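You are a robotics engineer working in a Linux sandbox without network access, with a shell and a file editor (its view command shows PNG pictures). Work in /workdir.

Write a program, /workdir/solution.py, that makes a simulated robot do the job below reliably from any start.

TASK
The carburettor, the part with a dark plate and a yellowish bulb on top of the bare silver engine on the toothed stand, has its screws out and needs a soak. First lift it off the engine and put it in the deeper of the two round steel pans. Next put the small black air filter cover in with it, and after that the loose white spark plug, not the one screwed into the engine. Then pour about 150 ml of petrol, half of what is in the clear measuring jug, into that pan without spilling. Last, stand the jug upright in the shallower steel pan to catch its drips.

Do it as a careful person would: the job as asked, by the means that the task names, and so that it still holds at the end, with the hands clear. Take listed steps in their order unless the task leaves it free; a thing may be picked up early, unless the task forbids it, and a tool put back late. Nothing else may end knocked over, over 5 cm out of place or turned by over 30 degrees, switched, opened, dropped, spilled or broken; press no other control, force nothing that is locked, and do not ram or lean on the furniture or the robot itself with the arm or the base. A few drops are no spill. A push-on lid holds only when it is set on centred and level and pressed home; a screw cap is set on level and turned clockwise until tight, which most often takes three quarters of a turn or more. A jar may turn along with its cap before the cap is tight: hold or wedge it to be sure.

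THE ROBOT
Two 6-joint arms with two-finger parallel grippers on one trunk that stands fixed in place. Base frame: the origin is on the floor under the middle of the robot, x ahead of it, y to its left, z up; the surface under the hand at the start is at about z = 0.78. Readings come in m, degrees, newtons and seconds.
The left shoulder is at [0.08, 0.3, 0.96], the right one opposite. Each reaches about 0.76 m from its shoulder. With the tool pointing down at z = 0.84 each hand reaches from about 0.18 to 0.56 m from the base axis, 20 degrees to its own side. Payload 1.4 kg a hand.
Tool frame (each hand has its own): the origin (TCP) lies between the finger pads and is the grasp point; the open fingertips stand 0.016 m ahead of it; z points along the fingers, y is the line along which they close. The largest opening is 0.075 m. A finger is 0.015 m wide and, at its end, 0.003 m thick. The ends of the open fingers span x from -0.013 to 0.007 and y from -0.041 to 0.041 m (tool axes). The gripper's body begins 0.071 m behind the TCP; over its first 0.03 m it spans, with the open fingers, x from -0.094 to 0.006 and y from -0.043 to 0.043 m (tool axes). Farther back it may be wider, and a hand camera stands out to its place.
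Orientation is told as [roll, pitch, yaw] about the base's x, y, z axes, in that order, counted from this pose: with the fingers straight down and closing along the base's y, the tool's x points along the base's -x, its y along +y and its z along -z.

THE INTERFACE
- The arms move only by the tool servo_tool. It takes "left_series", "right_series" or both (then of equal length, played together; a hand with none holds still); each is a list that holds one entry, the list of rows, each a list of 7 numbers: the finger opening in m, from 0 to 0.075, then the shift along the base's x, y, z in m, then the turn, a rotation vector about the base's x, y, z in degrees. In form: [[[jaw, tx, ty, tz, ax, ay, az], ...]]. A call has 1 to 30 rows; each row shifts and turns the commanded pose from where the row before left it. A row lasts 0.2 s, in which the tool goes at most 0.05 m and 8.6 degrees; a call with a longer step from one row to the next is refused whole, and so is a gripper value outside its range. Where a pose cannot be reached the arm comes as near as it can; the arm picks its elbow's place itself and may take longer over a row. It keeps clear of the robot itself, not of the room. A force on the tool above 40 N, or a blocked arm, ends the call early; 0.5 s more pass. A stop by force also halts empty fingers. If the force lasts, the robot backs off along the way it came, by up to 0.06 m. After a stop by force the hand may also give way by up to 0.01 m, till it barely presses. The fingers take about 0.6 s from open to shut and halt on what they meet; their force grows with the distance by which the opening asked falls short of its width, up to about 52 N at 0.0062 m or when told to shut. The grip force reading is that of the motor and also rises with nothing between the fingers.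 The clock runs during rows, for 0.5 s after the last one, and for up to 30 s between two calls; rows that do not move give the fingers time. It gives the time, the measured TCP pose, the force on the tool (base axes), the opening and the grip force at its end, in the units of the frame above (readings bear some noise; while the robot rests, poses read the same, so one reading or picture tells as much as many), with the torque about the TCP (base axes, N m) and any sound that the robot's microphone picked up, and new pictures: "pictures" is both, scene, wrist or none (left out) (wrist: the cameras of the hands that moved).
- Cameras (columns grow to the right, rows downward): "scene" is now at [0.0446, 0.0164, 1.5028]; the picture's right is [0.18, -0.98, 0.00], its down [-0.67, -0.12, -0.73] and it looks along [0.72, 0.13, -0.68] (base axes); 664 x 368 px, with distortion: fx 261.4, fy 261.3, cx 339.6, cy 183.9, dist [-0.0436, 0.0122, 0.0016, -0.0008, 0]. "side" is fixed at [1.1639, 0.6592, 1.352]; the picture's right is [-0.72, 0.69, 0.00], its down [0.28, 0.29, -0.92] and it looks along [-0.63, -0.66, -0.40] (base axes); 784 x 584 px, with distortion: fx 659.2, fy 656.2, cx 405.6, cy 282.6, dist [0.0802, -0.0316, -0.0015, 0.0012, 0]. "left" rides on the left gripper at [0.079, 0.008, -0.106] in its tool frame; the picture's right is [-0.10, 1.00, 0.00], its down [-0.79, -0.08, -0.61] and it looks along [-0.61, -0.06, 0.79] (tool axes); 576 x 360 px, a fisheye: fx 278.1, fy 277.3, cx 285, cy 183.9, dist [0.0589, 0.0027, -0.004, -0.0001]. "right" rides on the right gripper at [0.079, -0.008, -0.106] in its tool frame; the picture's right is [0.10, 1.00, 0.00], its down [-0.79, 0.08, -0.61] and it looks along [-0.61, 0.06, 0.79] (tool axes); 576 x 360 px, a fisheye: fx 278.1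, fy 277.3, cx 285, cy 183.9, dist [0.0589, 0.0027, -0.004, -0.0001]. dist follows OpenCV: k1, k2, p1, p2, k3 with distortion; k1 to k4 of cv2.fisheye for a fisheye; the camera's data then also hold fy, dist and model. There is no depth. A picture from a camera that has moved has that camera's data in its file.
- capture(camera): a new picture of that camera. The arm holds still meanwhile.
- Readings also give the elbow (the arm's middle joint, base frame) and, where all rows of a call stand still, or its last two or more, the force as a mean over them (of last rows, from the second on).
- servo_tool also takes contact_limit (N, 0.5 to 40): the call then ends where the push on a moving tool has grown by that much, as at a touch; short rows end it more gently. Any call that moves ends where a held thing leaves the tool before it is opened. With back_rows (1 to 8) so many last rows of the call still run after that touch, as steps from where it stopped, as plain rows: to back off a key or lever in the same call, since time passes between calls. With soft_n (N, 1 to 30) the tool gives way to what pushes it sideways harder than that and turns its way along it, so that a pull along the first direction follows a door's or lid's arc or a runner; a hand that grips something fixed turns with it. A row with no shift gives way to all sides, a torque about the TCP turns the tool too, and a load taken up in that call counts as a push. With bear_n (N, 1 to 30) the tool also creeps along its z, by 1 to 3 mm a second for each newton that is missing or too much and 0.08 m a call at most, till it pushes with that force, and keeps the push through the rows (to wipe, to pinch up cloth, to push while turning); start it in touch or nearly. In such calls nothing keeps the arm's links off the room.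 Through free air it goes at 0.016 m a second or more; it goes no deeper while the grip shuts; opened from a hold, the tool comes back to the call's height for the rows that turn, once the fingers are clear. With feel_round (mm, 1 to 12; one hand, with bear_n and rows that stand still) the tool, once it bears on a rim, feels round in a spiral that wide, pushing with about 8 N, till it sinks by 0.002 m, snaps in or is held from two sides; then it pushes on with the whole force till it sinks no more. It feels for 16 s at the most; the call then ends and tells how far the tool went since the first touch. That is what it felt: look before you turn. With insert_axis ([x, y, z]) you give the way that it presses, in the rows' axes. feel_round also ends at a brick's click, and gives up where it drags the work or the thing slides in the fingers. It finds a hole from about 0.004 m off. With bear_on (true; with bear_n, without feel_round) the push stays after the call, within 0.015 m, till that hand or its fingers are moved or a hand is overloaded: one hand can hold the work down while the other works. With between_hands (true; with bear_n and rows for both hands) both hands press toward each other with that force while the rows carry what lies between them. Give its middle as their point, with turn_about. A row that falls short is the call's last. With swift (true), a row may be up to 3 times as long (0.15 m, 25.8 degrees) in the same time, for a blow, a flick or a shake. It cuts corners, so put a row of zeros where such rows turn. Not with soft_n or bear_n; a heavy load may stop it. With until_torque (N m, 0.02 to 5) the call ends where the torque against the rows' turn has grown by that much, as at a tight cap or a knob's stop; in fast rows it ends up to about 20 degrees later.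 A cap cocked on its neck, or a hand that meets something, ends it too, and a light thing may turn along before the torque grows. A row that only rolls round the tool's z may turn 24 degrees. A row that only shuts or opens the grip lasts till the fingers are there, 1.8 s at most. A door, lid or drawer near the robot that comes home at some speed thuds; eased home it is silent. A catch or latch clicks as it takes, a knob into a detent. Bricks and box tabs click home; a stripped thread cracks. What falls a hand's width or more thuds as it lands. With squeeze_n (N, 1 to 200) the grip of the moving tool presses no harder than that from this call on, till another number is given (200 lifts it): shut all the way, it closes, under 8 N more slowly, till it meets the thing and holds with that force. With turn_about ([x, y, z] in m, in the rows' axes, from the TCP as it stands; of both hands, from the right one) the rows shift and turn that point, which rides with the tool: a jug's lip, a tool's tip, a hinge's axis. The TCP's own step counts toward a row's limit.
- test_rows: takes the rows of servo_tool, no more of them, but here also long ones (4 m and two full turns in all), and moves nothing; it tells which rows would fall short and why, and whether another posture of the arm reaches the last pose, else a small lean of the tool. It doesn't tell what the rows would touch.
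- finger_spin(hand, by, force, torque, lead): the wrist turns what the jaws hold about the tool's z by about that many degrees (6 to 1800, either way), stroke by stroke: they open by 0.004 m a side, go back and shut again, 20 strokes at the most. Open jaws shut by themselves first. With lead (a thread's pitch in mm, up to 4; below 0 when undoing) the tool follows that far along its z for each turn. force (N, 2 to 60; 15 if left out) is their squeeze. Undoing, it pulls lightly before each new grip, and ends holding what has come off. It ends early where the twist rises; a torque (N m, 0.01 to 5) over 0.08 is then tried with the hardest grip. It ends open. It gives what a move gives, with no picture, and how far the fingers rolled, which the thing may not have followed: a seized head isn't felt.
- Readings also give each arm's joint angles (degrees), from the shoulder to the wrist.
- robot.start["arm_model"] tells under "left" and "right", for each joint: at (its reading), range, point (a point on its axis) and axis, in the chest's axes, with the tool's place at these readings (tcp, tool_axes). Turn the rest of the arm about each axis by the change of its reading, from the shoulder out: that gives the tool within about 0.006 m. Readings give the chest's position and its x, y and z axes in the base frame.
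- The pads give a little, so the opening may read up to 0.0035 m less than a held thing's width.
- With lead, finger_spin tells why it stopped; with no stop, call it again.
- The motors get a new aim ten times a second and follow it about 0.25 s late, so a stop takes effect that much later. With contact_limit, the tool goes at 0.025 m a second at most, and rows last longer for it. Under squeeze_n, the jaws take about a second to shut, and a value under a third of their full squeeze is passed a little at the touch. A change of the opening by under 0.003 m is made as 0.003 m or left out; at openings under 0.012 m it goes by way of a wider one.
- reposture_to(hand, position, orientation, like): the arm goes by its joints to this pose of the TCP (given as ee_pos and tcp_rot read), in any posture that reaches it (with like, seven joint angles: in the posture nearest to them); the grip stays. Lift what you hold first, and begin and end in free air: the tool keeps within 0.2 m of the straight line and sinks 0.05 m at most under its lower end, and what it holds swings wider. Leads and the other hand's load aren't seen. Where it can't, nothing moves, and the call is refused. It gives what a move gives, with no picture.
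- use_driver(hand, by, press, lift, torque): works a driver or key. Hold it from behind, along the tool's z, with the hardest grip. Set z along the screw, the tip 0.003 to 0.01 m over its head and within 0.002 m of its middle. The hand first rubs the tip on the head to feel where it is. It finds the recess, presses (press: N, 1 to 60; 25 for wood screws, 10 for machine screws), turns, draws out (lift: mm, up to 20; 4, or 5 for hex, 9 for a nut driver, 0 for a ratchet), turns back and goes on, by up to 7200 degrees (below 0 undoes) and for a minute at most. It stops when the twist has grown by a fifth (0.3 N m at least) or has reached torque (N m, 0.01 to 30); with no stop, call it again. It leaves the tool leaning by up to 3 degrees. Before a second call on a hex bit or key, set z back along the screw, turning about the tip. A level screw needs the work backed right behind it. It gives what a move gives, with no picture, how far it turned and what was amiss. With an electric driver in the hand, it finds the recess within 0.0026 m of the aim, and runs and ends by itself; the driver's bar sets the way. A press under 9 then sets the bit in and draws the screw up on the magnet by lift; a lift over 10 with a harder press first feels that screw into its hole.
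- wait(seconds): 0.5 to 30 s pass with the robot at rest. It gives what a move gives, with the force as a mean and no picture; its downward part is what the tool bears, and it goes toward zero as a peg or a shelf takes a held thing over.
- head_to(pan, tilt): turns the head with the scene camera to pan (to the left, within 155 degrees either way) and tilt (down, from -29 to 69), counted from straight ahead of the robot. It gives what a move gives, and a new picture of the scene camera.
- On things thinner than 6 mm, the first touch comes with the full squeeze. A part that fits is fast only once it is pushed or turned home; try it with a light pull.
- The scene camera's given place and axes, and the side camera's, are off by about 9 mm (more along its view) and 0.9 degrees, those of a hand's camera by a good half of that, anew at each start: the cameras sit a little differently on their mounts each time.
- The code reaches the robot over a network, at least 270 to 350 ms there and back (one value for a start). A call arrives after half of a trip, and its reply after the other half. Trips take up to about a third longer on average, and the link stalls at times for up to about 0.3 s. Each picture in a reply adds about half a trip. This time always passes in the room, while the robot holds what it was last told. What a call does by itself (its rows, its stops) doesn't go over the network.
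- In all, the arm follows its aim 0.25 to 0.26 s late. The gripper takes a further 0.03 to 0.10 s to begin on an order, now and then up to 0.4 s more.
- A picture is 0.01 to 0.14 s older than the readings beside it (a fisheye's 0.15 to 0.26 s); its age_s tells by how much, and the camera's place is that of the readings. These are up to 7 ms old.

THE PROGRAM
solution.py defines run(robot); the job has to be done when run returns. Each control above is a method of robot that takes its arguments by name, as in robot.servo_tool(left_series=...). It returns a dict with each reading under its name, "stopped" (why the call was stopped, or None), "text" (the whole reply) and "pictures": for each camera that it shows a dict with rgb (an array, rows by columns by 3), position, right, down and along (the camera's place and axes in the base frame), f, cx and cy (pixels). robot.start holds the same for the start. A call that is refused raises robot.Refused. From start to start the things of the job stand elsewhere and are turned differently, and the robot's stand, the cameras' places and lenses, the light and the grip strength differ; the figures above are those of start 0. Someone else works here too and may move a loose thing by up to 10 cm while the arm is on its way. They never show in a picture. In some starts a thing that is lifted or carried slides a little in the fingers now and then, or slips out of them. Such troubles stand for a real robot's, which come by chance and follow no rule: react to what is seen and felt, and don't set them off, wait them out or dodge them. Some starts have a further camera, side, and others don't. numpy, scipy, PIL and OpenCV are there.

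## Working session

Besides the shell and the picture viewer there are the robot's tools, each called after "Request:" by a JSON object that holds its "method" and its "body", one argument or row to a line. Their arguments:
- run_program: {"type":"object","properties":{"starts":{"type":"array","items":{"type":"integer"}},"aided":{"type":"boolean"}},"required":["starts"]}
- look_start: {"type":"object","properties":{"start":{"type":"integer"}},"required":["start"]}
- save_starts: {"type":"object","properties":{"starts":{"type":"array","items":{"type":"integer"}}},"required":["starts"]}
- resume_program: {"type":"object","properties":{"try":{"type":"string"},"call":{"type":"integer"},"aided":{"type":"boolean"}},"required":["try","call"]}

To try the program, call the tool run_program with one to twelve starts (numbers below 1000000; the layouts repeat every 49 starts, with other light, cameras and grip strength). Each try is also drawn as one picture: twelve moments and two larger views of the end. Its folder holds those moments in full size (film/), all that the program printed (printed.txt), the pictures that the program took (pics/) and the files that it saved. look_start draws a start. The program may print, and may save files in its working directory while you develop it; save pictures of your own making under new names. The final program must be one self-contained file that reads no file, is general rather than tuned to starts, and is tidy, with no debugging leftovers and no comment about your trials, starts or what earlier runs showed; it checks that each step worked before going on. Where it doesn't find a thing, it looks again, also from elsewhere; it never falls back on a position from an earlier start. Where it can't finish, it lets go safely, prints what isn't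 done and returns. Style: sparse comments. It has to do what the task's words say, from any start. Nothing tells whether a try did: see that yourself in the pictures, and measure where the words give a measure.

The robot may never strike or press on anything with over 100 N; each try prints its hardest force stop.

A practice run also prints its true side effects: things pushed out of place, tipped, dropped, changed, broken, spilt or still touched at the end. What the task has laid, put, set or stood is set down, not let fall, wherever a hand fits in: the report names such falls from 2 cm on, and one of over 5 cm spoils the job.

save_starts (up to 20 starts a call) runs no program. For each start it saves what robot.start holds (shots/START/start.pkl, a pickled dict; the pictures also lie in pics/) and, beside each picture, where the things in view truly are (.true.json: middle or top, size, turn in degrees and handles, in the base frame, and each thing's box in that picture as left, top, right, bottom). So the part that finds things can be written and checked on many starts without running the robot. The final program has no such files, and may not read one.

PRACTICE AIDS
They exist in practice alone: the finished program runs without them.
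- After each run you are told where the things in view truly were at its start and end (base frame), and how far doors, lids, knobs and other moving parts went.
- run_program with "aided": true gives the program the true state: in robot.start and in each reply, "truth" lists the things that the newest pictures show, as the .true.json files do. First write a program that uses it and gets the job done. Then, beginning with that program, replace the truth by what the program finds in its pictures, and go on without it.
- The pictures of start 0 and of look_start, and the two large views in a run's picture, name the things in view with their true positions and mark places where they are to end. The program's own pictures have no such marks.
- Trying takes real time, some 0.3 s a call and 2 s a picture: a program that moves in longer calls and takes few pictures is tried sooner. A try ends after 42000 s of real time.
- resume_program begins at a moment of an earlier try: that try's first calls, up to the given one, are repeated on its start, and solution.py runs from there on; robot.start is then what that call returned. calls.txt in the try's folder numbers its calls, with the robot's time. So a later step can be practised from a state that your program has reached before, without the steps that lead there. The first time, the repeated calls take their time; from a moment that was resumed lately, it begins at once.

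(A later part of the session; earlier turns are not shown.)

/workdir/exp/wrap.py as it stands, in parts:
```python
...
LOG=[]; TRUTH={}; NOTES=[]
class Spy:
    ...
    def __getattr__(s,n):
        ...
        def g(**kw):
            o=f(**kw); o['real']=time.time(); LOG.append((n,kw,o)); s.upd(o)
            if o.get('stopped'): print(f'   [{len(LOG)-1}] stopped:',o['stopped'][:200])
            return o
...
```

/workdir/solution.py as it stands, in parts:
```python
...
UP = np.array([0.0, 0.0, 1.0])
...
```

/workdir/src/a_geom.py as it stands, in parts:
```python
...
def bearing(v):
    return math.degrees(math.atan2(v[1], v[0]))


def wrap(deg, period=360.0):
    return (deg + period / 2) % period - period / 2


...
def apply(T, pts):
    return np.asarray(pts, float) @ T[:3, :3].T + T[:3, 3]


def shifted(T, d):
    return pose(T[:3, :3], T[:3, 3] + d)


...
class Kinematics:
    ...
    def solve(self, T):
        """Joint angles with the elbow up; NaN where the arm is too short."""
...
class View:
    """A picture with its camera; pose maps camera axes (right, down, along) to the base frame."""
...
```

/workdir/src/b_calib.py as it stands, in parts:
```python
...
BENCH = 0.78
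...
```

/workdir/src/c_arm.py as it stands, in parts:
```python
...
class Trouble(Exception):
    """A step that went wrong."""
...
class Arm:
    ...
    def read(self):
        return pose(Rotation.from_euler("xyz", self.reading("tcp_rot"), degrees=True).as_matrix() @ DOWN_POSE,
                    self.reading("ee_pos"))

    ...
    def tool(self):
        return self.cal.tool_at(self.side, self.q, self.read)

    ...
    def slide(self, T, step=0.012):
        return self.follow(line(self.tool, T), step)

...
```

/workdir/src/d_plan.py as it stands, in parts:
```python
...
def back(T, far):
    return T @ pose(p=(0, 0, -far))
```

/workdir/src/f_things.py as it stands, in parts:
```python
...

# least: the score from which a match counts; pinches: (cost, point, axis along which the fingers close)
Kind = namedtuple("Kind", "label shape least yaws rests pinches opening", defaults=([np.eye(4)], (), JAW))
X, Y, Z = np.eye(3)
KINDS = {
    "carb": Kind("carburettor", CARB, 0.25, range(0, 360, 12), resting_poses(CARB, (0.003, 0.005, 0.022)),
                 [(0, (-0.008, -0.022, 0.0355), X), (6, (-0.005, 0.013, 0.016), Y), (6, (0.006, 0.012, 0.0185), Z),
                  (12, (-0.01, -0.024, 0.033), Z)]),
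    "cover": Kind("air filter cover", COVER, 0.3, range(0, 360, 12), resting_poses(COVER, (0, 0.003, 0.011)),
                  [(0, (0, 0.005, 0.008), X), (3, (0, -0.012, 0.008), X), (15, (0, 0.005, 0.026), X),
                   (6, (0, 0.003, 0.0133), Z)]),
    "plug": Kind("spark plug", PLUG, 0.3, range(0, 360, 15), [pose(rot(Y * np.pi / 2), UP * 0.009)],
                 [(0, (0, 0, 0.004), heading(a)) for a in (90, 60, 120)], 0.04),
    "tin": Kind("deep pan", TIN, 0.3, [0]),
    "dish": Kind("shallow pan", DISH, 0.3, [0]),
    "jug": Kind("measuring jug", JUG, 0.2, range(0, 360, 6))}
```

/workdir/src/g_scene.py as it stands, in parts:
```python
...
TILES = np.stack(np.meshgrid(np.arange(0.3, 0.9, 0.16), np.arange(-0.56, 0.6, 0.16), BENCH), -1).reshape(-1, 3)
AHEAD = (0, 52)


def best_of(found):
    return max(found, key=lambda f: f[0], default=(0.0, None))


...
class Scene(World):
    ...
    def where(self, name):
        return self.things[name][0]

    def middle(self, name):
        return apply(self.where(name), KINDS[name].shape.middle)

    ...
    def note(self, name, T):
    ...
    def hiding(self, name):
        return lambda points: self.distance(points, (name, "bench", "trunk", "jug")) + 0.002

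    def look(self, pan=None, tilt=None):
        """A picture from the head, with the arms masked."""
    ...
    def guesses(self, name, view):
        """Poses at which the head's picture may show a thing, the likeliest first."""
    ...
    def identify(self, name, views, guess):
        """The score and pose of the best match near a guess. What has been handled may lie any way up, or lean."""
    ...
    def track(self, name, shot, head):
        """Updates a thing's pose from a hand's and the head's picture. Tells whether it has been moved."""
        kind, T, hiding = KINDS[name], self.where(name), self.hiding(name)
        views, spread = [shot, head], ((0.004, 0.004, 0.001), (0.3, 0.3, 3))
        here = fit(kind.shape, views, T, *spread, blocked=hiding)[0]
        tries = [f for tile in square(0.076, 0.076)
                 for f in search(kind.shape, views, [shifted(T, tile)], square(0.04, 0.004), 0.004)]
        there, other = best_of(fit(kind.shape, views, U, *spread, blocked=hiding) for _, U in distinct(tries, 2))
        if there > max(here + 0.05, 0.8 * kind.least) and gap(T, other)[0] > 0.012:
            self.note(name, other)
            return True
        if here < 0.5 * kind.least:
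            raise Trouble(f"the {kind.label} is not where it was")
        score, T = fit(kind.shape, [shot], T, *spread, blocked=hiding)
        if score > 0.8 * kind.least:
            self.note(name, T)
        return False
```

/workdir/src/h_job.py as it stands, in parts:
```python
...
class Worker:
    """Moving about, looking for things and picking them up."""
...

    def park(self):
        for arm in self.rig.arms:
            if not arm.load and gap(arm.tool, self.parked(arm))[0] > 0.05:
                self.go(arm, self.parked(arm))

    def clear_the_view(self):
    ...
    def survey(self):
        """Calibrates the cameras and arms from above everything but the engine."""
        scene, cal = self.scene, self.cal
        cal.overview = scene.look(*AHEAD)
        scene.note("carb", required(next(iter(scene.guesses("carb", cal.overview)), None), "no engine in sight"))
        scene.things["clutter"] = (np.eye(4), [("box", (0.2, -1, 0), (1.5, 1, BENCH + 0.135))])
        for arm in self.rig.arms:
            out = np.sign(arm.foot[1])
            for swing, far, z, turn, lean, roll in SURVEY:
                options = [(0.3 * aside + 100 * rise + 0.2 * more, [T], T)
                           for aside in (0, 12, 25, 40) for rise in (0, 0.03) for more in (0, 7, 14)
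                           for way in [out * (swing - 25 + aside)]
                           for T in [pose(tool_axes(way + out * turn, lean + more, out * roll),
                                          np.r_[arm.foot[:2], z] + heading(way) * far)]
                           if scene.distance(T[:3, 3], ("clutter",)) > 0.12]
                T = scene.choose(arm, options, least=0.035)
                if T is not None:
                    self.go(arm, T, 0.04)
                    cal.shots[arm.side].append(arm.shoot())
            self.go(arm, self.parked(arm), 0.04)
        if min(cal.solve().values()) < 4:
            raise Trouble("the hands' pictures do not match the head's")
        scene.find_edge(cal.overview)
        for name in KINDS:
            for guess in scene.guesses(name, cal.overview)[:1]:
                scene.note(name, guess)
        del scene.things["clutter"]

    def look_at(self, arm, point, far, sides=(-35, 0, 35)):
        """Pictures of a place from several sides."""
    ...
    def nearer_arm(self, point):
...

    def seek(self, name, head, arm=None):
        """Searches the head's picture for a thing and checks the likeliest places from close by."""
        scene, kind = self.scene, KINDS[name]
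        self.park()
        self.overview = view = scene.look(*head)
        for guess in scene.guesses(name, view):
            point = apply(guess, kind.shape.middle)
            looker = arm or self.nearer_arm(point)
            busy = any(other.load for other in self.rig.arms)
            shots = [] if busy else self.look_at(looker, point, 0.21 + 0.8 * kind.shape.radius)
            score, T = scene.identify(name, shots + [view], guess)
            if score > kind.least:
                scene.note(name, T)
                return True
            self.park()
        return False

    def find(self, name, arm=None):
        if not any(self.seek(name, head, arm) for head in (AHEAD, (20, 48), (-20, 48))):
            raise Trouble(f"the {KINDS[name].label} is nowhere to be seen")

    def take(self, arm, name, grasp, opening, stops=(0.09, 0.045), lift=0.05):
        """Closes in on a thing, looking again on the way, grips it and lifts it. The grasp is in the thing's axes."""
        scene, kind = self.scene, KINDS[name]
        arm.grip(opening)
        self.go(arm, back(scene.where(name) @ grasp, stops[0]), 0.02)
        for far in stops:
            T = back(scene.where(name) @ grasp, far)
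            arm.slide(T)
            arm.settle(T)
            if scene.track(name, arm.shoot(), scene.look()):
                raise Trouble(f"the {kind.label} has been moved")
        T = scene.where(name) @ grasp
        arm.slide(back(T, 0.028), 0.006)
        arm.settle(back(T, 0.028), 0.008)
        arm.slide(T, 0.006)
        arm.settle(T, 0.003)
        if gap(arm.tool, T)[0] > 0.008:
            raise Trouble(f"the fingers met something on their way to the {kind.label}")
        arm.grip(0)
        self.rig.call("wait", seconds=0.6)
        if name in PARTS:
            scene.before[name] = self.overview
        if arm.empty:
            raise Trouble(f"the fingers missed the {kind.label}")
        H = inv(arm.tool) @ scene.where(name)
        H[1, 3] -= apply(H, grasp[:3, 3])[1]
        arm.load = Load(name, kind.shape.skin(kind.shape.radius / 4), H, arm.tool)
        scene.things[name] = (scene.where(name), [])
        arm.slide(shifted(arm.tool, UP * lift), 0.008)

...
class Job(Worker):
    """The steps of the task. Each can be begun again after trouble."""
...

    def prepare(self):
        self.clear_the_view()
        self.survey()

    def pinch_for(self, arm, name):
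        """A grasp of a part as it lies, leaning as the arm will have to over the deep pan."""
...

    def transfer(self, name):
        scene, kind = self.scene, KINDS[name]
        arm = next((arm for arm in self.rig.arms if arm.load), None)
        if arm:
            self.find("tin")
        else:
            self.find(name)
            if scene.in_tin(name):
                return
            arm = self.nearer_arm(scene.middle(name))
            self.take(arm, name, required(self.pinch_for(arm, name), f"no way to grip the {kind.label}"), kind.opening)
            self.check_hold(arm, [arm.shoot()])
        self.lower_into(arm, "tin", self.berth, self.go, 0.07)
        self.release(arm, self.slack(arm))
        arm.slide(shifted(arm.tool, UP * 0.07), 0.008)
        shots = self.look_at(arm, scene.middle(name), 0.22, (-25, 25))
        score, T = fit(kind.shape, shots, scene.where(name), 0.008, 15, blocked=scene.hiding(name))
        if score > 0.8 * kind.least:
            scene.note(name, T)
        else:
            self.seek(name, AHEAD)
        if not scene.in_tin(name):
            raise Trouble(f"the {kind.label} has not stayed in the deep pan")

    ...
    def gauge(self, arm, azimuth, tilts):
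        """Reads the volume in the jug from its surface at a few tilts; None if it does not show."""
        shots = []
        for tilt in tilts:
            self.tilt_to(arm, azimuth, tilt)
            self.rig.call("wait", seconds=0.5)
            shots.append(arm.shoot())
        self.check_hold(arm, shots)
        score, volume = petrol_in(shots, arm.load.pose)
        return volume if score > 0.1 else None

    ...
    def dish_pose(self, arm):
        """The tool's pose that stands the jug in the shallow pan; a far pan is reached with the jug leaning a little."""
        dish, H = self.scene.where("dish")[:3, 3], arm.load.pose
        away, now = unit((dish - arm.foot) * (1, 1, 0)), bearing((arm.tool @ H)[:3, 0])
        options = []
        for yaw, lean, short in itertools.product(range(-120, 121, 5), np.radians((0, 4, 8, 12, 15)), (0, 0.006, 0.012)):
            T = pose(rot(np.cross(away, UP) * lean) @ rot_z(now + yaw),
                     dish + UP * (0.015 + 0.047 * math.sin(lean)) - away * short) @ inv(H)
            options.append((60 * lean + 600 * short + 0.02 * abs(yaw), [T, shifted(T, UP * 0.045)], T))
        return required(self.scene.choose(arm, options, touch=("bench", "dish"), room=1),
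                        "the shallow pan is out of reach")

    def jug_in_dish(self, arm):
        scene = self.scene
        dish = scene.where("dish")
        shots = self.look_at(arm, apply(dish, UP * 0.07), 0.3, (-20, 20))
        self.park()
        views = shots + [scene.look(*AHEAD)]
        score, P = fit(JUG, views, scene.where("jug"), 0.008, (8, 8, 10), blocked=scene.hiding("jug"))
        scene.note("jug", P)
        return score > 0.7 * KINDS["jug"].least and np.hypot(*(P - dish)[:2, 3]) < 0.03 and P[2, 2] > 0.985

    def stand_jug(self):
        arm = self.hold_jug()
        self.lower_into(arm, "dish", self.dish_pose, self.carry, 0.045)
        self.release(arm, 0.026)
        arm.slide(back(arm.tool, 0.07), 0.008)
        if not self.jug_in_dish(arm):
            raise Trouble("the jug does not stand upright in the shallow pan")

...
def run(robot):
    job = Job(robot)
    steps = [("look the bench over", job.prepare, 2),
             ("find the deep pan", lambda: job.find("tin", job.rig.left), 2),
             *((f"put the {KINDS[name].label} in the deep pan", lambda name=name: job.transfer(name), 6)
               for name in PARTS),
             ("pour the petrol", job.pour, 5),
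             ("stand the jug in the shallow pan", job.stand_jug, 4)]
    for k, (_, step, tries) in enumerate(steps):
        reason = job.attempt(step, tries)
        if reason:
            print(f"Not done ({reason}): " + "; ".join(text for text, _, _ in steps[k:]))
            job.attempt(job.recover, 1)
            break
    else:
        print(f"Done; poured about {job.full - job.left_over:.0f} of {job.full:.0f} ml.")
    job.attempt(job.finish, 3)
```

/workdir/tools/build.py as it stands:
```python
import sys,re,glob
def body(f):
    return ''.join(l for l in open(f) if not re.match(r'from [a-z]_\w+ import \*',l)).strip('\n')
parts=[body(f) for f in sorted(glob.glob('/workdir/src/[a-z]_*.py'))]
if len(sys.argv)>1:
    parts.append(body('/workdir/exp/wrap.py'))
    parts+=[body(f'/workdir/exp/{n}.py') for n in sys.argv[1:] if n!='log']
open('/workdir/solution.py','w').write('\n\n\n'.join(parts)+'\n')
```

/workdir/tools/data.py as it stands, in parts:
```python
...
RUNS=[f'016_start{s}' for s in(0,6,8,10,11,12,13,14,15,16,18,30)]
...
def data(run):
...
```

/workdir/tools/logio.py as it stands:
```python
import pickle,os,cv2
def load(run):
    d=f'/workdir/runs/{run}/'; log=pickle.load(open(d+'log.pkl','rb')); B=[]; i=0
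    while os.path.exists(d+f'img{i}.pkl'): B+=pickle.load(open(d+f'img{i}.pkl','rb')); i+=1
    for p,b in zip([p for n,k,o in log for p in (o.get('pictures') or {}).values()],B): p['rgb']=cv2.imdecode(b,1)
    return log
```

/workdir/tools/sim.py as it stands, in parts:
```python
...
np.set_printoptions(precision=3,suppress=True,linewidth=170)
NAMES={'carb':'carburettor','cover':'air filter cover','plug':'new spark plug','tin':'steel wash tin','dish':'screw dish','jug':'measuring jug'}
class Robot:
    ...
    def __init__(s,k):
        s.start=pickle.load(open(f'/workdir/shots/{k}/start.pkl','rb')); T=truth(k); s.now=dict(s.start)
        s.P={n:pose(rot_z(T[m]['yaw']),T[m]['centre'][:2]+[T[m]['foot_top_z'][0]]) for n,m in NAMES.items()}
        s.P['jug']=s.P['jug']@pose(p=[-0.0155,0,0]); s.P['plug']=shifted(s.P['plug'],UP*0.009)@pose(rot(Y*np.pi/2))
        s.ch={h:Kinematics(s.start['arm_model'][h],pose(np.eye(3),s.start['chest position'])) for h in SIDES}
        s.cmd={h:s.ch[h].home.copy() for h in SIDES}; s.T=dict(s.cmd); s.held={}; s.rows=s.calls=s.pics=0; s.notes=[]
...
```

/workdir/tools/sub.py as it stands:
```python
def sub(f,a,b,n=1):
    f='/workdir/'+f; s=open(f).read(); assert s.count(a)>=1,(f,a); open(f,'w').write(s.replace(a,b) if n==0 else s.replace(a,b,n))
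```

```bash
cd /workdir; python - <<'E'
import sys; sys.path.insert(0,'tools')
from data import *
c,S=data(RUNS[3])
print([(v.i,v.name) for v in S])
E
sed -n 1,200p exp/e8.py | head -120
```

```text
[(7, 'head'), (9, 'survey'), (11, 'survey'), (13, 'survey'), (15, 'survey'), (17, 'survey'), (19, 'survey'), (21, 'survey'), (23, 'survey'), (27, 'survey'), (29, 'survey'), (31, 'survey'), (33, 'survey'), (35, 'survey'), (37, 'survey'), (39, 'survey'), (41, 'survey'), (47, 'carb'), (53, 'carb'), (56, 'carb at'), (60, 'carb held'), (66, 'carb held'), (67, 'head'), (77, 'carb in'), (79, 'carb in'), (84, 'cover'), (88, 'cover'), (95, 'cover at'), (99, 'cover held'), (106, 'cover held'), (107, 'head'), (116, 'cover in'), (118, 'cover in'), (123, 'plug'), (125, 'plug'), (128, 'plug at'), (132, 'plug held'), (140, 'plug held'), (141, 'head'), (150, 'plug in'), (154, 'head'), (158, 'jug'), (160, 'jug'), (163, 'jug at'), (167, 'jug held'), (169, 'jug held'), (174, 'jug'), (178, 'jug'), (184, 'jug'), (186, 'jug'), (190, 'jug at'), (194, 'jug held'), (198, 'jug held'), (199, 'head'), (201, 'jug tilted'), (202, 'head'), (205, 'jug held'), (211, 'jug held'), (212, 'head'), (217, 'jug held'), (220, 'jug in'), (223, 'head')]
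PLATE=np.array([(-0.0395,-0.033),(-0.037,-0.039),(-0.031,-0.0415),(0.014,-0.0415),(0.020,-0.039),(0.0225,-0.033),(0.0225,0.030),(0.020,0.037),(0.014,0.040),(0.002,0.040),(-0.008,0.036),(-0.030,0.016),(-0.0395,0.004)])
COV=np.array([(0.017,-0.041),(0.021,-0.036),(0.029,0),(0.032,0.02),(0.032,0.040),(-0.032,0.040),(-0.032,0.02),(-0.029,0),(-0.021,-0.036),(-0.017,-0.041)])
SOL={'carb':[('prism',PLATE,(0.029,0.037)),('box',(-0.01,-0.008,0),(0.0345,0.04,0.03)),('box',(0.033,0.004,0.006),(0.054,0.022,0.024)),('box',(-0.012,-0.058,0.02),(0.002,-0.04,0.034)),('box',(0.005,0.03,0.005),(0.039,0.05,0.025))],
 'cover':[('prism',COV,(0,0.014)),('box',(-0.0175,-0.03,0),(0.0175,0.04,0.026))],
 'plug':[('box',(-0.0235,-0.0095,0),(0.0235,0.0095,0.019))]}
def skin(solids,cell=0.005):
    u=np.arange(-0.11,0.111,cell/2); P=np.stack(np.meshgrid(u,u,np.arange(0,0.15,cell/2),indexing='ij'),-1).reshape(-1,3)
    d=np.min([solid_distance(s,P) for s in solids],0); P=P[(d<=1e-4)&(d>-cell/2)]
    return P[np.unique(np.round(P/cell/1.4).astype(int),axis=0,return_index=True)[1]]
def hull(P):
    from scipy.spatial import ConvexHull
    return P[ConvexHull(P).vertices]
def fingers(op):
    out=[]
    for part in finger_outline(op)[:2]:
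        a,b=np.triu_indices(len(part),1); out+=[part]+[part[a]+s*(part[b]-part[a]) for s in(0.2,0.4,0.6,0.8)]
    P=np.vstack(out); return P[np.unique(np.round(P/0.006).astype(int),axis=0,return_index=True)[1]]
CARB_AT=[0.006,-0.008,0]; COVER_AT=[0.006,-0.002,0]
def stow(w,a,n,H,opening):
    tin=w.things['tin'][0][:3,3]; cell=0.002; top=w.relief(tin,0.14,cell); top=ndimage.grey_dilation(top,footprint=np.hypot(*np.mgrid[-3:4,-3:4])<(1.6 if n=='plug' else 3.2))
    body=apply(H,skin(SOL[n])); mid=body.mean(0); P=np.vstack([body,fingers(opening)])-mid; C=[]
    u=np.arange(-0.06,0.061,0.003); XY=np.stack(np.meshgrid(u,u),-1).reshape(-1,2); XY=XY[np.hypot(*XY.T)<0.06]
    tilts=[(0,0)] if n=='carb' else [(x,y) for x in(0,-12,12,-25,25,-40,40) for y in(0,-12,12,-25,25,-40,40)]
    Rs=[(np.hypot(*t),rot_z(yaw)@rot(np.radians(t+(0,)))@H[:3,:3].T) for yaw in range(0,360,10 if n=='carb' else 20) for t in tilts]
    room=a.chain.room(a.cal.joints_for(a.side,np.array([pose(R,tin+UP*0.05) for t,R in Rs])))
    for (t,R),r in zip(Rs,room):
        if r<3 or R[2,2]>-0.5: continue
        Q=P@R.T; ij=np.clip(np.round((Q[None,:,:2]+XY[:,None]+0.14)/cell).astype(int),0,len(top)-1)
        z=(top[ij[...,0],ij[...,1]]-Q[:,2]).max(1)+0.003; cost=z-BENCH+0.0002*t*(n=='cover')
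        M=R@H[:3,:3]; at=XY+(R@(H[:3,3]-mid))[:2]
        if n=='carb': cost=cost+0.5*np.linalg.norm(at-(M@CARB_AT)[:2],axis=1)+0.00015*abs(wrap(bearing(M[:,1])+80))
        if n=='cover': cost=cost+0.5*np.linalg.norm(at+tin[:2]-apply(w.things['carb'][0],COVER_AT)[:2],axis=1)+0.01*abs(M[:,0]@w.things['carb'][0][:3,1])
        for k in np.argsort(cost)[:2]:
            T=pose(R,np.r_[tin[:2]+XY[k],z[k]]-R@mid); C.append((cost[k]*1000,[T,shifted(T,UP*0.07)],(T,(M.T@np.r_[at[k],0])[:2] if n=='carb' else apply(inv(w.things['carb'][0]),np.r_[at[k]+tin[:2],0])[:2],z[k]-BENCH)))
    C.sort(key=lambda c:c[0]); a.held=None
    T,xy,z=best(w,a,C[:200],opening,mingap=0.0,label='stow'); pass
    a.held=hull(body); return T
class Slip(Exception): pass
def stop(r):
    if r and 'left the tool' in r: raise Slip()
    if r: raise Trouble(r)
def go(w,a,T,m=0.025):
    p=w.route(a,a.cal.joints_for(a.side,T),m)
    if p is not None and a.held is not None: print('   zmax',a.chain.forward(p)[:,2,3].max().round(2),len(p))
    stop('no route' if p is None else a.play(p))
def pick(w,a,n,G,opening,up=0.05,force=200,far=0.09,deep=0):
    a.grip(opening)
    for k in range(3):
        T=TP(n); go(w,a,back(T@G,far),0.02); shoot(a,n)
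        if gap(T,TP(n))[0]<0.005:
            stop(a.slide(back(T@G,0.04+deep))); a.settle(back(T@G,0.04+deep),0.0015,0.6,4); shoot(a,n)
            if gap(T,TP(n))[0]<0.005: break
        print('MOVED',n,'hand',(a.tool[:3,3]-T[:3,3]).round(3)); a.slide(back(T@G,far)); w.things[n]=(TP(n),w.things[n][1]); return None
    if deep: stop(a.slide(back(T@G,deep),0.006)); shoot(a,n); a.grip(0.022)
    stop(a.slide(T@G,0.006)); a.settle(T@G,0.0015,0.7,6); shoot(a,n+' at')
    a.grip(0,squeeze_n=force); a.rig.call('wait',seconds=0.6); print(n,a.width,a.rig.now['time'])
    H=inv(a.tool)@T; del w.things[n]
    stop(a.slide(shifted(a.tool,UP*up),0.008)); shoot(a,n+' held'); inhand(a,n,H)
    return H
def inhand(a,n,H):
    t=TRUTH[NAMES[n]]; c=apply(a.tool@H,[0.017*(n=='jug'),0,{'carb':0.018,'cover':0.013,'plug':0.009,'jug':0.072}[n]])
    d=(np.array(t['centre'])-c)*1e3
    if np.linalg.norm(d)>9: print('    off',d.round(0),'tilt',t['tilt'],'w',a.width)
def put(w,a,n,H,opening):
    for k in range(3):
        T=stow(w,a,n,H,opening); go(w,a,shifted(T,UP*0.07))
        a.settle(shifted(T,UP*0.07),0.002,0.6,3); shoot(a,n+' held'); a.rig.head_view(); inhand(a,n,H)
        D=TP('tin')@inv(w.things['tin'][0])
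        if gap(TP('tin'),w.things['tin'][0])[0]<0.004: break
        print('MOVED tin')
        for m in ['tin']+list(SOL)[:list(SOL).index(n)]: w.things[m]=(D@w.things[m][0],w.things[m][1])
    stop(a.slide(shifted(T,UP*0.02),0.01)); a.settle(shifted(T,UP*0.02),0.0015,0.6,3)
    stop(a.slide(T,0.004)); a.settle(T,0.002,0.8,2)
    a.grip(opening); a.held=None; w.things[n]=(T@H,SOL[n])
    a.slide(shifted(T,UP*0.08),0.008); shoot(a,n+' in')
    tin=TP('tin')[:3,3]
    for daz,lean in((0,20),(0,28),(0,36)):
        T=aimed(tin+UP*0.02,0.22,bearing(tin-a.foot)+daz,lean); q=a.cal.joints_for('left',T)
        if a.chain.room(q)>2 and w.clearance(a,q)[0]>0.02 and w.travel(a,T,0.02): shoot(a,n+' in'); break
    tell(n)
def grasp_for(w,a,n,op):
    P=TP(n); tin=TP('tin')[:3,3]; b=bearing(tin-a.foot); C=[]
    if n=='carb':
        for L in(35,40,45,50,55):
            G=pose(tool_axes(90,L),[-0.0085,-0.023,0.034])
            for az in np.arange(-50,51,10)+b:
                Q=pose(rot_z(az-90),tin+UP*0.007); C.append((abs(L-40)*0.3+abs(az+70)*0.05,[P@G,back(P@G,0.09),Q@G,shifted(Q@G,UP*0.09)],G))
        return best(w,a,C,op,skip=['carb','engine'],mingap=-0.003,label=n)
    need=next((L for L in range(30,60,5) if a.chain.room(a.cal.joints_for('left',pose(tool_axes(b,L),tin+UP*0.06)))>20),55)
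    for flip in(0,180):
        for L in range(0,56,5):
            for t in(0,-5,5,-9,9):
                for d in(0,-12,12):
                    az=d+(90 if n=='cover' else 0); R=rot(heading(az)*math.radians(t))@tool_axes(az+flip,L)
                    low=(np.array([[x,y,0.016] for x in(-0.002,0.007) for y in(-op/2,op/2)])@R.T)[:,2].min()
                    G=pose(R,np.r_[np.array((0,0.004) if n=='cover' else (0.004,0))-(R@[0.002,0,0.008])[:2],0.003-low])
                    C.append((abs(L-need)*0.25+abs(t)*0.6+abs(d)*0.4,[P@G,back(P@G,0.09),shifted(P@G,UP*0.04)],(G,L,t,d)))
    r=best(w,a,C,op,skip=[n,'bench'],mingap=0.002,label=n); print('   grasp',r and r[1:]); return r and r[0]
def left_part(g,w):
    a=g.left
    for n in SOL: w.things[n]=(TP(n),SOL[n])
    w.things['tin'][1].append(('drum',0.072,(0,0.004)))
    for n,op,opin in(('carb',0.075,0.072),('cover',0.075,0.07),('plug',0.04,0.027)):
        for attempt in range(4):
            try:
                w.things[n]=(TP(n),SOL[n]); G=grasp_for(w,a,n,op)
                if G is None: break
                H=pick(w,a,n,G,op)
                if H is None: continue
                put(w,a,n,H,opin); break
            except Slip:
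                print('SLIP',n,'t',g.now['time'],'tcp',a.tool[:3,3].round(3)); a.held=None; a.grip(0.075); g.call('wait',seconds=1); w.travel(a,PARK['left']); g.head_view(); tell(n)
                t=TRUTH[NAMES[n]]; c=np.array(t['centre']); w.things[n]=(pose(p=c),[('drum',0.05,(-0.03,0.04))])
                for daz in(-40,0,40):
                    T=best(w,a,[(abs(L-15)*0.2+f*20,[T],T) for L in range(0,45,8) for f in(0.2,0.25,0.32) for T in[aimed(c,f,bearing(c-a.foot)+daz,L)]],mingap=0.02)
                    if T is not None and w.travel(a,T,0.02): shoot(a,n+' lost')
                if abs(t['tilt']-90*(n=='plug'))>15 or t['centre'][2]<0.7: break
    w.travel(a,PARK['left']); g.head_view()
SP=np.array([-0.0695,0,0.145]); ang=np.linspace(0,2*np.pi,12,endpoint=False)
JP=np.vstack([np.c_[r*np.cos(ang),r*np.sin(ang),0*ang+z] for r,z in((0.047,0),(0.051,0.04),(0.055,0.09),(0.06,0.145))]+[[SP,[0.1,0,0.025]]])
```

```bash
cd /workdir; python - <<'E'
import sys; sys.path.insert(0,'tools')
from sub import sub
f='src/h_job.py'
sub(f,'''(0.3 * aside + 100 * rise + 0.2 * more, [T], T)
                           for aside in (0, 12, 25, 40) for rise in (0, 0.03) for more in (0, 7, 14)''','''(0.3 * aside + 0.2 * more, [T], T) for aside in (0, 12, 25, 40) for more in (0, 7, 14)''')
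sub(f,'if min(cal.solve().values()) < 4:','if min(cal.solve().values()) < 3:')
s=open(f).read()
a=s.index("    def seek(self"); b=s.index("    def take(self")
s=s[:a]+'''    def find(self, name, arm=None):
        """Searches the head's pictures for a thing and checks the likeliest places from close by."""
        scene, kind = self.scene, KINDS[name]
        found = []
        for head in (AHEAD, (20, 48), (-20, 48)):
            self.park()
            self.overview = view = scene.look(*head)
            for guess in scene.guesses(name, view):
                point, shots = apply(guess, kind.shape.middle), []
                if not any(other.load for other in self.rig.arms):
                    looker = arm or self.nearer_arm(point)
                    self.park(but=looker)
                    shots = self.look_at(looker, point, 0.21 + 0.8 * kind.shape.radius)
                found.append(scene.identify(name, shots + [view], guess))
                if found[-1][0] > kind.sure:
                    break
            score, T = best_of(found)
            if score > LIKELY * kind.sure:
                return scene.note(name, T)
        raise Trouble(f"the {kind.label} is nowhere to be seen")

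'''+s[b:]
open(f,'w').write(s)
sub(f,'''    def park(self):
        for arm in self.rig.arms:
            if not arm.load and''','''    def park(self, but=None):
        for arm in self.rig.arms:
            if arm is not but and not arm.load and''')
sub(f,'''        if score > 0.8 * kind.least:
            scene.note(name, T)
        else:
            self.seek(name, AHEAD)''','''        if score > LIKELY * kind.sure:
            scene.note(name, T)
        else:
            self.find(name)''')
sub(f,'0.008, 15, blocked=scene.hiding(name))','0.008, 15, blocked=scene.hiding(name), floor=BENCH)')
sub(f,'score > 0.7 * KINDS["jug"].least','score > 0.5 * KINDS["jug"].sure')
sub(f,'''    def prepare(self):
        self.clear_the_view()
        self.survey()

''','')
sub(f,'''[("look the bench over", job.prepare, 2),''','''[("raise the hands", job.clear_the_view, 2),
             ("look the bench over", job.survey, 2),''')
sub(f,'[T, shifted(T, UP * 0.045)], T))','[T, shifted(T, UP * 0.045), back(T, 0.04)], T))')
sub(f,'arm.slide(back(arm.tool, 0.07), 0.008)','arm.slide(back(arm.tool, 0.045), 0.008)')
g='src/g_scene.py'
sub(g,'AHEAD = (0, 52)','AHEAD = (0, 52)\nLIKELY = 0.7')
sub(g,'0.8 * kind.least','LIKELY * kind.sure',0)
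sub(g,'0.5 * kind.least','0.4 * kind.sure')
t='src/f_things.py'
sub(t,'# least: the score from which a match counts','# sure: the score from which a match is beyond doubt')
sub(t,'shape least yaws','shape sure yaws')
for a,b in(('CARB, 0.25','CARB, 0.28'),('COVER, 0.3,','COVER, 0.36,'),('PLUG, 0.3,','PLUG, 0.34,'),('TIN, 0.3,','TIN, 0.28,'),('DISH, 0.3,','DISH, 0.24,'),('JUG, 0.2,','JUG, 0.22,')): sub(t,a,b)
E
cat > exp/diag.py <<'E'
NAMES={'carb':'carburettor','cover':'air filter cover','plug':'new spark plug','tin':'steel wash tin','dish':'screw dish','jug':'measuring jug'}
def say(*a):
    with open('diag.txt','a') as f: print(f'[{len(LOG)-1}]',*a,file=f)
def err(n,T):
    t=TRUTH.get(NAMES[n])
    if t is None or T is None: return ''
    c=apply(T,{'carb':(0,0,0.0185),'cover':(0,0,0.0133),'plug':(0,0,0),'tin':(0,0,0.0285),'dish':(0,0,0.0205),'jug':(0.0155,0,0.072)}[n])
    d=(c-t['centre'])*1e3; y=wrap(bearing(T[:3,2 if n=='plug' else 0])-t['yaw']) if n not in('tin','dish') else 0
    return f"err {d[0]:.0f},{d[1]:.0f},{d[2]:.0f} yaw {y:.0f} tilt {math.degrees(math.acos(np.clip(T[2,2],-1,1))):.0f}/{t['tilt']:.0f}"
_vi=View.__init__
def _init(s,p):
    _vi(s,p); s.i=len(LOG)-1; s.truth=dict(TRUTH)
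View.__init__=_init
def bare(v): return {k:x for k,x in v.__dict__.items() if k not in('rgb','links')}
def spy(owner,name,after):
    get,put=(owner.__getitem__,owner.__setitem__) if isinstance(owner,dict) else (lambda n:getattr(owner,n),lambda n,f:setattr(owner,n,f))
    f=get(name)
    def g(*a,**k):
        t=time.process_time(); pre={n:x[0] for n,x in JOB[0].scene.things.items() if x[1]}; out='raised'
        try:
            out=f(*a,**k); return out
        finally: after(out,time.process_time()-t,pre,*a,**k)
    put(name,g)
JOB=[None]; _ji=Job.__init__
def _jinit(s,r): _ji(s,r); JOB[0]=s
Job.__init__=_jinit
def _n(shape): return next(n for n,k in KINDS.items() if k.shape is shape)
def a_id(out,t,pre,sc,n,views,guess):
    NOTES.append(('identify',n,[bare(v) for v in views],guess,pre,list(sc.before),out)); say('identify',n,len(views),f'{out[0]:.2f}',err(n,out[1]),'guess',err(n,guess),f'{t:.0f}s')
spy(Scene,'identify',a_id)
def a_tr(out,t,pre,sc,n,shot,head):
    NOTES.append(('track',n,[bare(shot),bare(head)],None,pre,list(sc.before),(out,sc.where(n)))); say('track',n,out,'was',err(n,pre[n]),'now',err(n,sc.where(n)),f'{t:.0f}s')
spy(Scene,'track',a_tr)
def a_ih(out,t,pre,shape,shots,H):
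    n=_n(shape); NOTES.append(('in_hand',n,[bare(v) for v in shots],H,pre,[],out)); say('in_hand',n,'was',err(n,shots[-1].tool@H),'now',err(n,shots[-1].tool@out),f'w {shots[-1].opening} {t:.0f}s')
spy(globals(),'in_hand',a_ih)
def a_pe(out,t,pre,shots,H):
    NOTES.append(('petrol','jug',[bare(v) for v in shots],H,pre,[],out)); say('petrol',f'{out[0]:.2f}',out[1],{k:v for k,v in TRUTH.get(NAMES['jug'],{}).items() if k not in('name','centre','size','yaw','box','handles','foot_top_z')})
spy(globals(),'petrol_in',a_pe)
_rel=Worker.release
def _release(s,arm,o):
    n=arm.load.name; _rel(s,arm,o); say('release',n,((s.scene.middle(n)-s.scene.where('dish' if n=='jug' else 'tin')[:3,3])*1e3).round())
Worker.release=_release
_fit=fit
def fit(shape,views,T,shift,turn,*a,**k):
    import sys
    out=_fit(shape,views,T,shift,turn,*a,**k); who=sys._getframe(1).f_code.co_name
    if who in('transfer','jug_in_dish'):
        n=_n(shape); NOTES.append(('after',n,[bare(v) for v in views],T,{n:x[0] for n,x in JOB[0].scene.things.items() if x[1]},[],out)); say('after',n,len(views),f'{out[0]:.2f}','was',err(n,T),'now',err(n,out[1]))
    return out
_print=print
def print(*a,**k):
    _print(*a,**k)
    if 'file' not in k: say(*a)
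E
cat > exp/dry.py <<'E'
_tt=Job.tilt_to; _pi=petrol_in; POURED=[0]
def _tilt(s,arm,az,tilt,step=0.012,turn=3.0):
    if tilt>60: POURED[0]=150
    return _tt(s,arm,az,min(tilt,50))
Job.tilt_to=_tilt
def petrol_in(shots,H):
    s,v=_pi(shots,H); return s,v-POURED[0]
E
python tools/build.py diag dry; python -c "import solution"; OMP_NUM_THREADS=1 python tools/sim.py 0 28
```

```text
s 28 cpu 38 calls 167 rows 2499 pics 101 carb@-12,1,25 y-160 t0 r35 ; cover@-15,-0,58 y-140 t0 r29 ; plug@42,30,40 y-40 t78 r31 ; jug@-14,-26,97 y-80 t15 r13 ; |Trouble: no free way for the arm| ; |Trouble: no way to turn the jug| ; |Trouble: no way to turn the jug| ; |Trouble: no way to turn the jug| ; |Not done (no way to turn the jug): stand the jug in the shallow pan|
```

Request:
{"method": "run_program", "body": {
  "starts": [2,5,9],
  "aided": true
}}

```text
start 2: the program ran to its end; ended at 931 s after 320 calls; force stops 0; side effects: none; picture: runs/017_start2/film.png
truly, at the start (base frame, m): carburettor middle [0.512, 0.174, 1.049], turned -125.0 degrees; steel wash tin middle [0.382, -0.09, 0.809], turned -92.0 degrees; air filter cover middle [0.499, 0.374, 0.793], turned -127.0 degrees; new spark plug middle [0.35, 0.284, 0.789], turned -90.0 degrees; measuring jug middle [0.404, -0.453, 0.852], turned -67.0 degrees; screw dish middle [0.73, -0.204, 0.801], turned 52.0 degrees; starter cup middle [0.491, 0.187, 0.982], turned to 0.0 degrees (shut 0.0, open 360.0); sprocket engine stand middle [0.507, 0.165, 0.85], turned -90.0 degrees; bare engine middle [0.506, 0.18, 0.985], turned -125.0 degrees; choke lever middle [0.483, 0.198, 1.059], turned to 0.0 degrees (shut 0.0, open 40.0); intake block middle [0.517, 0.159, 1.021], turned -125.0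 degrees; primer bulb middle [0.499, 0.133, 1.046], slid to -0.0 (shut 0.0, open 0.006); stop switch wire middle [0.589, 0.237, 0.992]; throttle lever middle [0.531, 0.138, 1.046], turned to -0.0 degrees (shut 0.0, open 60.0); spark plug middle [0.571, 0.113, 0.97], turned -125.0 degrees; oily cotton rag middle [0.612, -0.638, 0.794]
truly, at the end (base frame, m): carburettor middle [0.381, -0.08, 0.802], turned -171.0 degrees; steel wash tin middle [0.385, -0.091, 0.809], turned -95.0 degrees; air filter cover middle [0.37, -0.08, 0.834], turned -161.0 degrees; new spark plug middle [0.414, -0.117, 0.801], turned -138.0 degrees; measuring jug middle [0.745, -0.218, 0.866], turned -71.0 degrees; screw dish middle [0.73, -0.204, 0.801], turned 53.0 degrees
truly, parts that move: starter cup turns from 0 (shut) to 360 (open) degrees: 0 at the start, 0 to 0 on the way, 0 at the end; choke lever turns from 0 (shut) to 40 (open) degrees: 0 at the start, 0 to 0 on the way, 0 at the end; primer bulb slides from 0 (shut) to 6 (open) mm: -0 at the start, -0 to -0 on the way, -0 at the end; throttle lever turns from 0 (shut) to 60 (open) degrees: -0 at the start, -0 to -0 on the way, -0 at the end; toolbox hasp turns from 186 (shut) to 0 (open) degrees: -0 at the start, -0 to -0 on the way, -0 at the end
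Done; poured about 146 of 288 ml.
cpu 225 real 1324

start 5: the program ran to its end; ended at 1324 s after 454 calls; force stops 0; side effects: none; picture: runs/017_start5/film.png
truly, at the start (base frame, m): carburettor middle [0.462, 0.174, 1.049], turned -125.0 degrees; steel wash tin middle [0.471, -0.16, 0.809], turned 21.0 degrees; air filter cover middle [0.405, 0.387, 0.793], turned 32.0 degrees; new spark plug middle [0.3, 0.284, 0.789], turned -90.0 degrees; measuring jug middle [0.394, -0.436, 0.852], turned -19.0 degrees; screw dish middle [0.665, -0.251, 0.801], turned 0.0 degrees; sprocket engine stand middle [0.457, 0.165, 0.85], turned -90.0 degrees; starter cup middle [0.441, 0.187, 0.982], turned to 0.0 degrees (shut 0.0, open 360.0); bare engine middle [0.456, 0.18, 0.985], turned -125.0 degrees; choke lever middle [0.433, 0.198, 1.059], turned to 0.0 degrees (shut 0.0, open 40.0); intake block middle [0.467, 0.159, 1.021], turned -125.0 degrees; stop switch wire middle [0.539, 0.237, 0.992]; primer bulb middle [0.449, 0.133, 1.046], slid to -0.0 (shut 0.0, open 0.006); throttle lever middle [0.481, 0.138, 1.046], turned to -0.0 degrees (shut 0.0, open 60.0); spark plug middle [0.521, 0.113, 0.97], turned -125.0 degrees; oily cotton rag middle [0.562, -0.638, 0.794]
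truly, at the end (base frame, m): carburettor middle [0.403, -0.104, 0.802], turned -156.0 degrees; steel wash tin middle [0.411, -0.111, 0.809], turned 21.0 degrees; air filter cover middle [0.39, -0.099, 0.833], turned 23.0 degrees; new spark plug middle [0.461, -0.097, 0.793], turned 27.0 degrees; measuring jug middle [0.683, -0.258, 0.866], turned -57.0 degrees; screw dish middle [0.665, -0.251, 0.801], turned 0.0 degrees; starter cup middle [0.441, 0.187, 0.982], turned to 0.0 degrees (shut 0.0, open 360.0)
truly, parts that move: starter cup turns from 0 (shut) to 360 (open) degrees: 0 at the start, 0 to 0 on the way, 0 at the end; choke lever turns from 0 (shut) to 40 (open) degrees: 0 at the start, 0 to 0.1 on the way, 0.1 at the end; primer bulb slides from 0 (shut) to 6 (open) mm: -0 at the start, -0 to -0 on the way, -0 at the end; throttle lever turns from 0 (shut) to 60 (open) degrees: -0 at the start, -0 to -0 on the way, -0 at the end; toolbox hasp turns from 186 (shut) to 0 (open) degrees: -0 at the start, -0 to -0 on the way, -0 at the end
Trouble: something is in the way over the deep pan
Trouble: no way to reach into the deep pan
Trouble: things keep shifting
Trouble: no way to reach into the deep pan
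Done; poured about 134 of 288 ml.
cpu 355 real 1906

start 9: the program ran to its end; ended at 1267 s after 434 calls; force stops 0; side effects: none; picture: runs/017_start9/film.png
truly, at the start (base frame, m): carburettor middle [0.512, 0.174, 1.049], turned -125.0 degrees; steel wash tin middle [0.416, -0.138, 0.809], turned 0.0 degrees; air filter cover middle [0.393, 0.407, 0.793], turned 39.0 degrees; new spark plug middle [0.35, 0.284, 0.789], turned -90.0 degrees; measuring jug middle [0.516, -0.391, 0.852], turned 116.0 degrees; screw dish middle [0.714, -0.262, 0.801], turned 73.0 degrees; starter cup middle [0.491, 0.187, 0.982], turned to 0.0 degrees (shut 0.0, open 360.0); sprocket engine stand middle [0.507, 0.165, 0.85], turned -90.0 degrees; bare engine middle [0.506, 0.18, 0.985], turned -125.0 degrees; choke lever middle [0.483, 0.198, 1.059], turned to 0.0 degrees (shut 0.0, open 40.0); intake block middle [0.517, 0.159, 1.021], turned -125.0 degrees; primer bulb middle [0.499, 0.133, 1.046], slid to -0.0 (shut 0.0, open 0.006); stop switch wire middle [0.589, 0.237, 0.992]; throttle lever middle [0.531, 0.138, 1.046], turned to -0.0 degrees (shut 0.0, open 60.0); spark plug middle [0.571, 0.113, 0.97], turned -125.0 degrees; oily cotton rag middle [0.612, -0.638, 0.794]
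truly, at the end (base frame, m): carburettor middle [0.412, -0.135, 0.802], turned -169.0 degrees; steel wash tin middle [0.416, -0.138, 0.809], turned 0.0 degrees; air filter cover middle [0.393, -0.127, 0.832], turned 2.0 degrees; new spark plug middle [0.468, -0.136, 0.792], turned -14.0 degrees; measuring jug middle [0.722, -0.272, 0.866], turned -60.0 degrees; screw dish middle [0.714, -0.262, 0.801], turned 73.0 degrees
truly, parts that move: starter cup turns from 0 (shut) to 360 (open) degrees: 0 at the start, 0 to 0 on the way, 0 at the end; choke lever turns from 0 (shut) to 40 (open) degrees: 0 at the start, 0 to 0.2 on the way, 0.2 at the end; primer bulb slides from 0 (shut) to 6 (open) mm: -0 at the start, -0 to -0 on the way, -0 at the end; throttle lever turns from 0 (shut) to 60 (open) degrees: -0 at the start, -0 to -0 on the way, -0 at the end; toolbox hasp turns from 186 (shut) to 0 (open) degrees: -0 at the start, -0 to -0 on the way, -0 at the end
Trouble: the air filter cover has been moved
Done; poured about 178 of 308 ml.
cpu 322 real 1733
```

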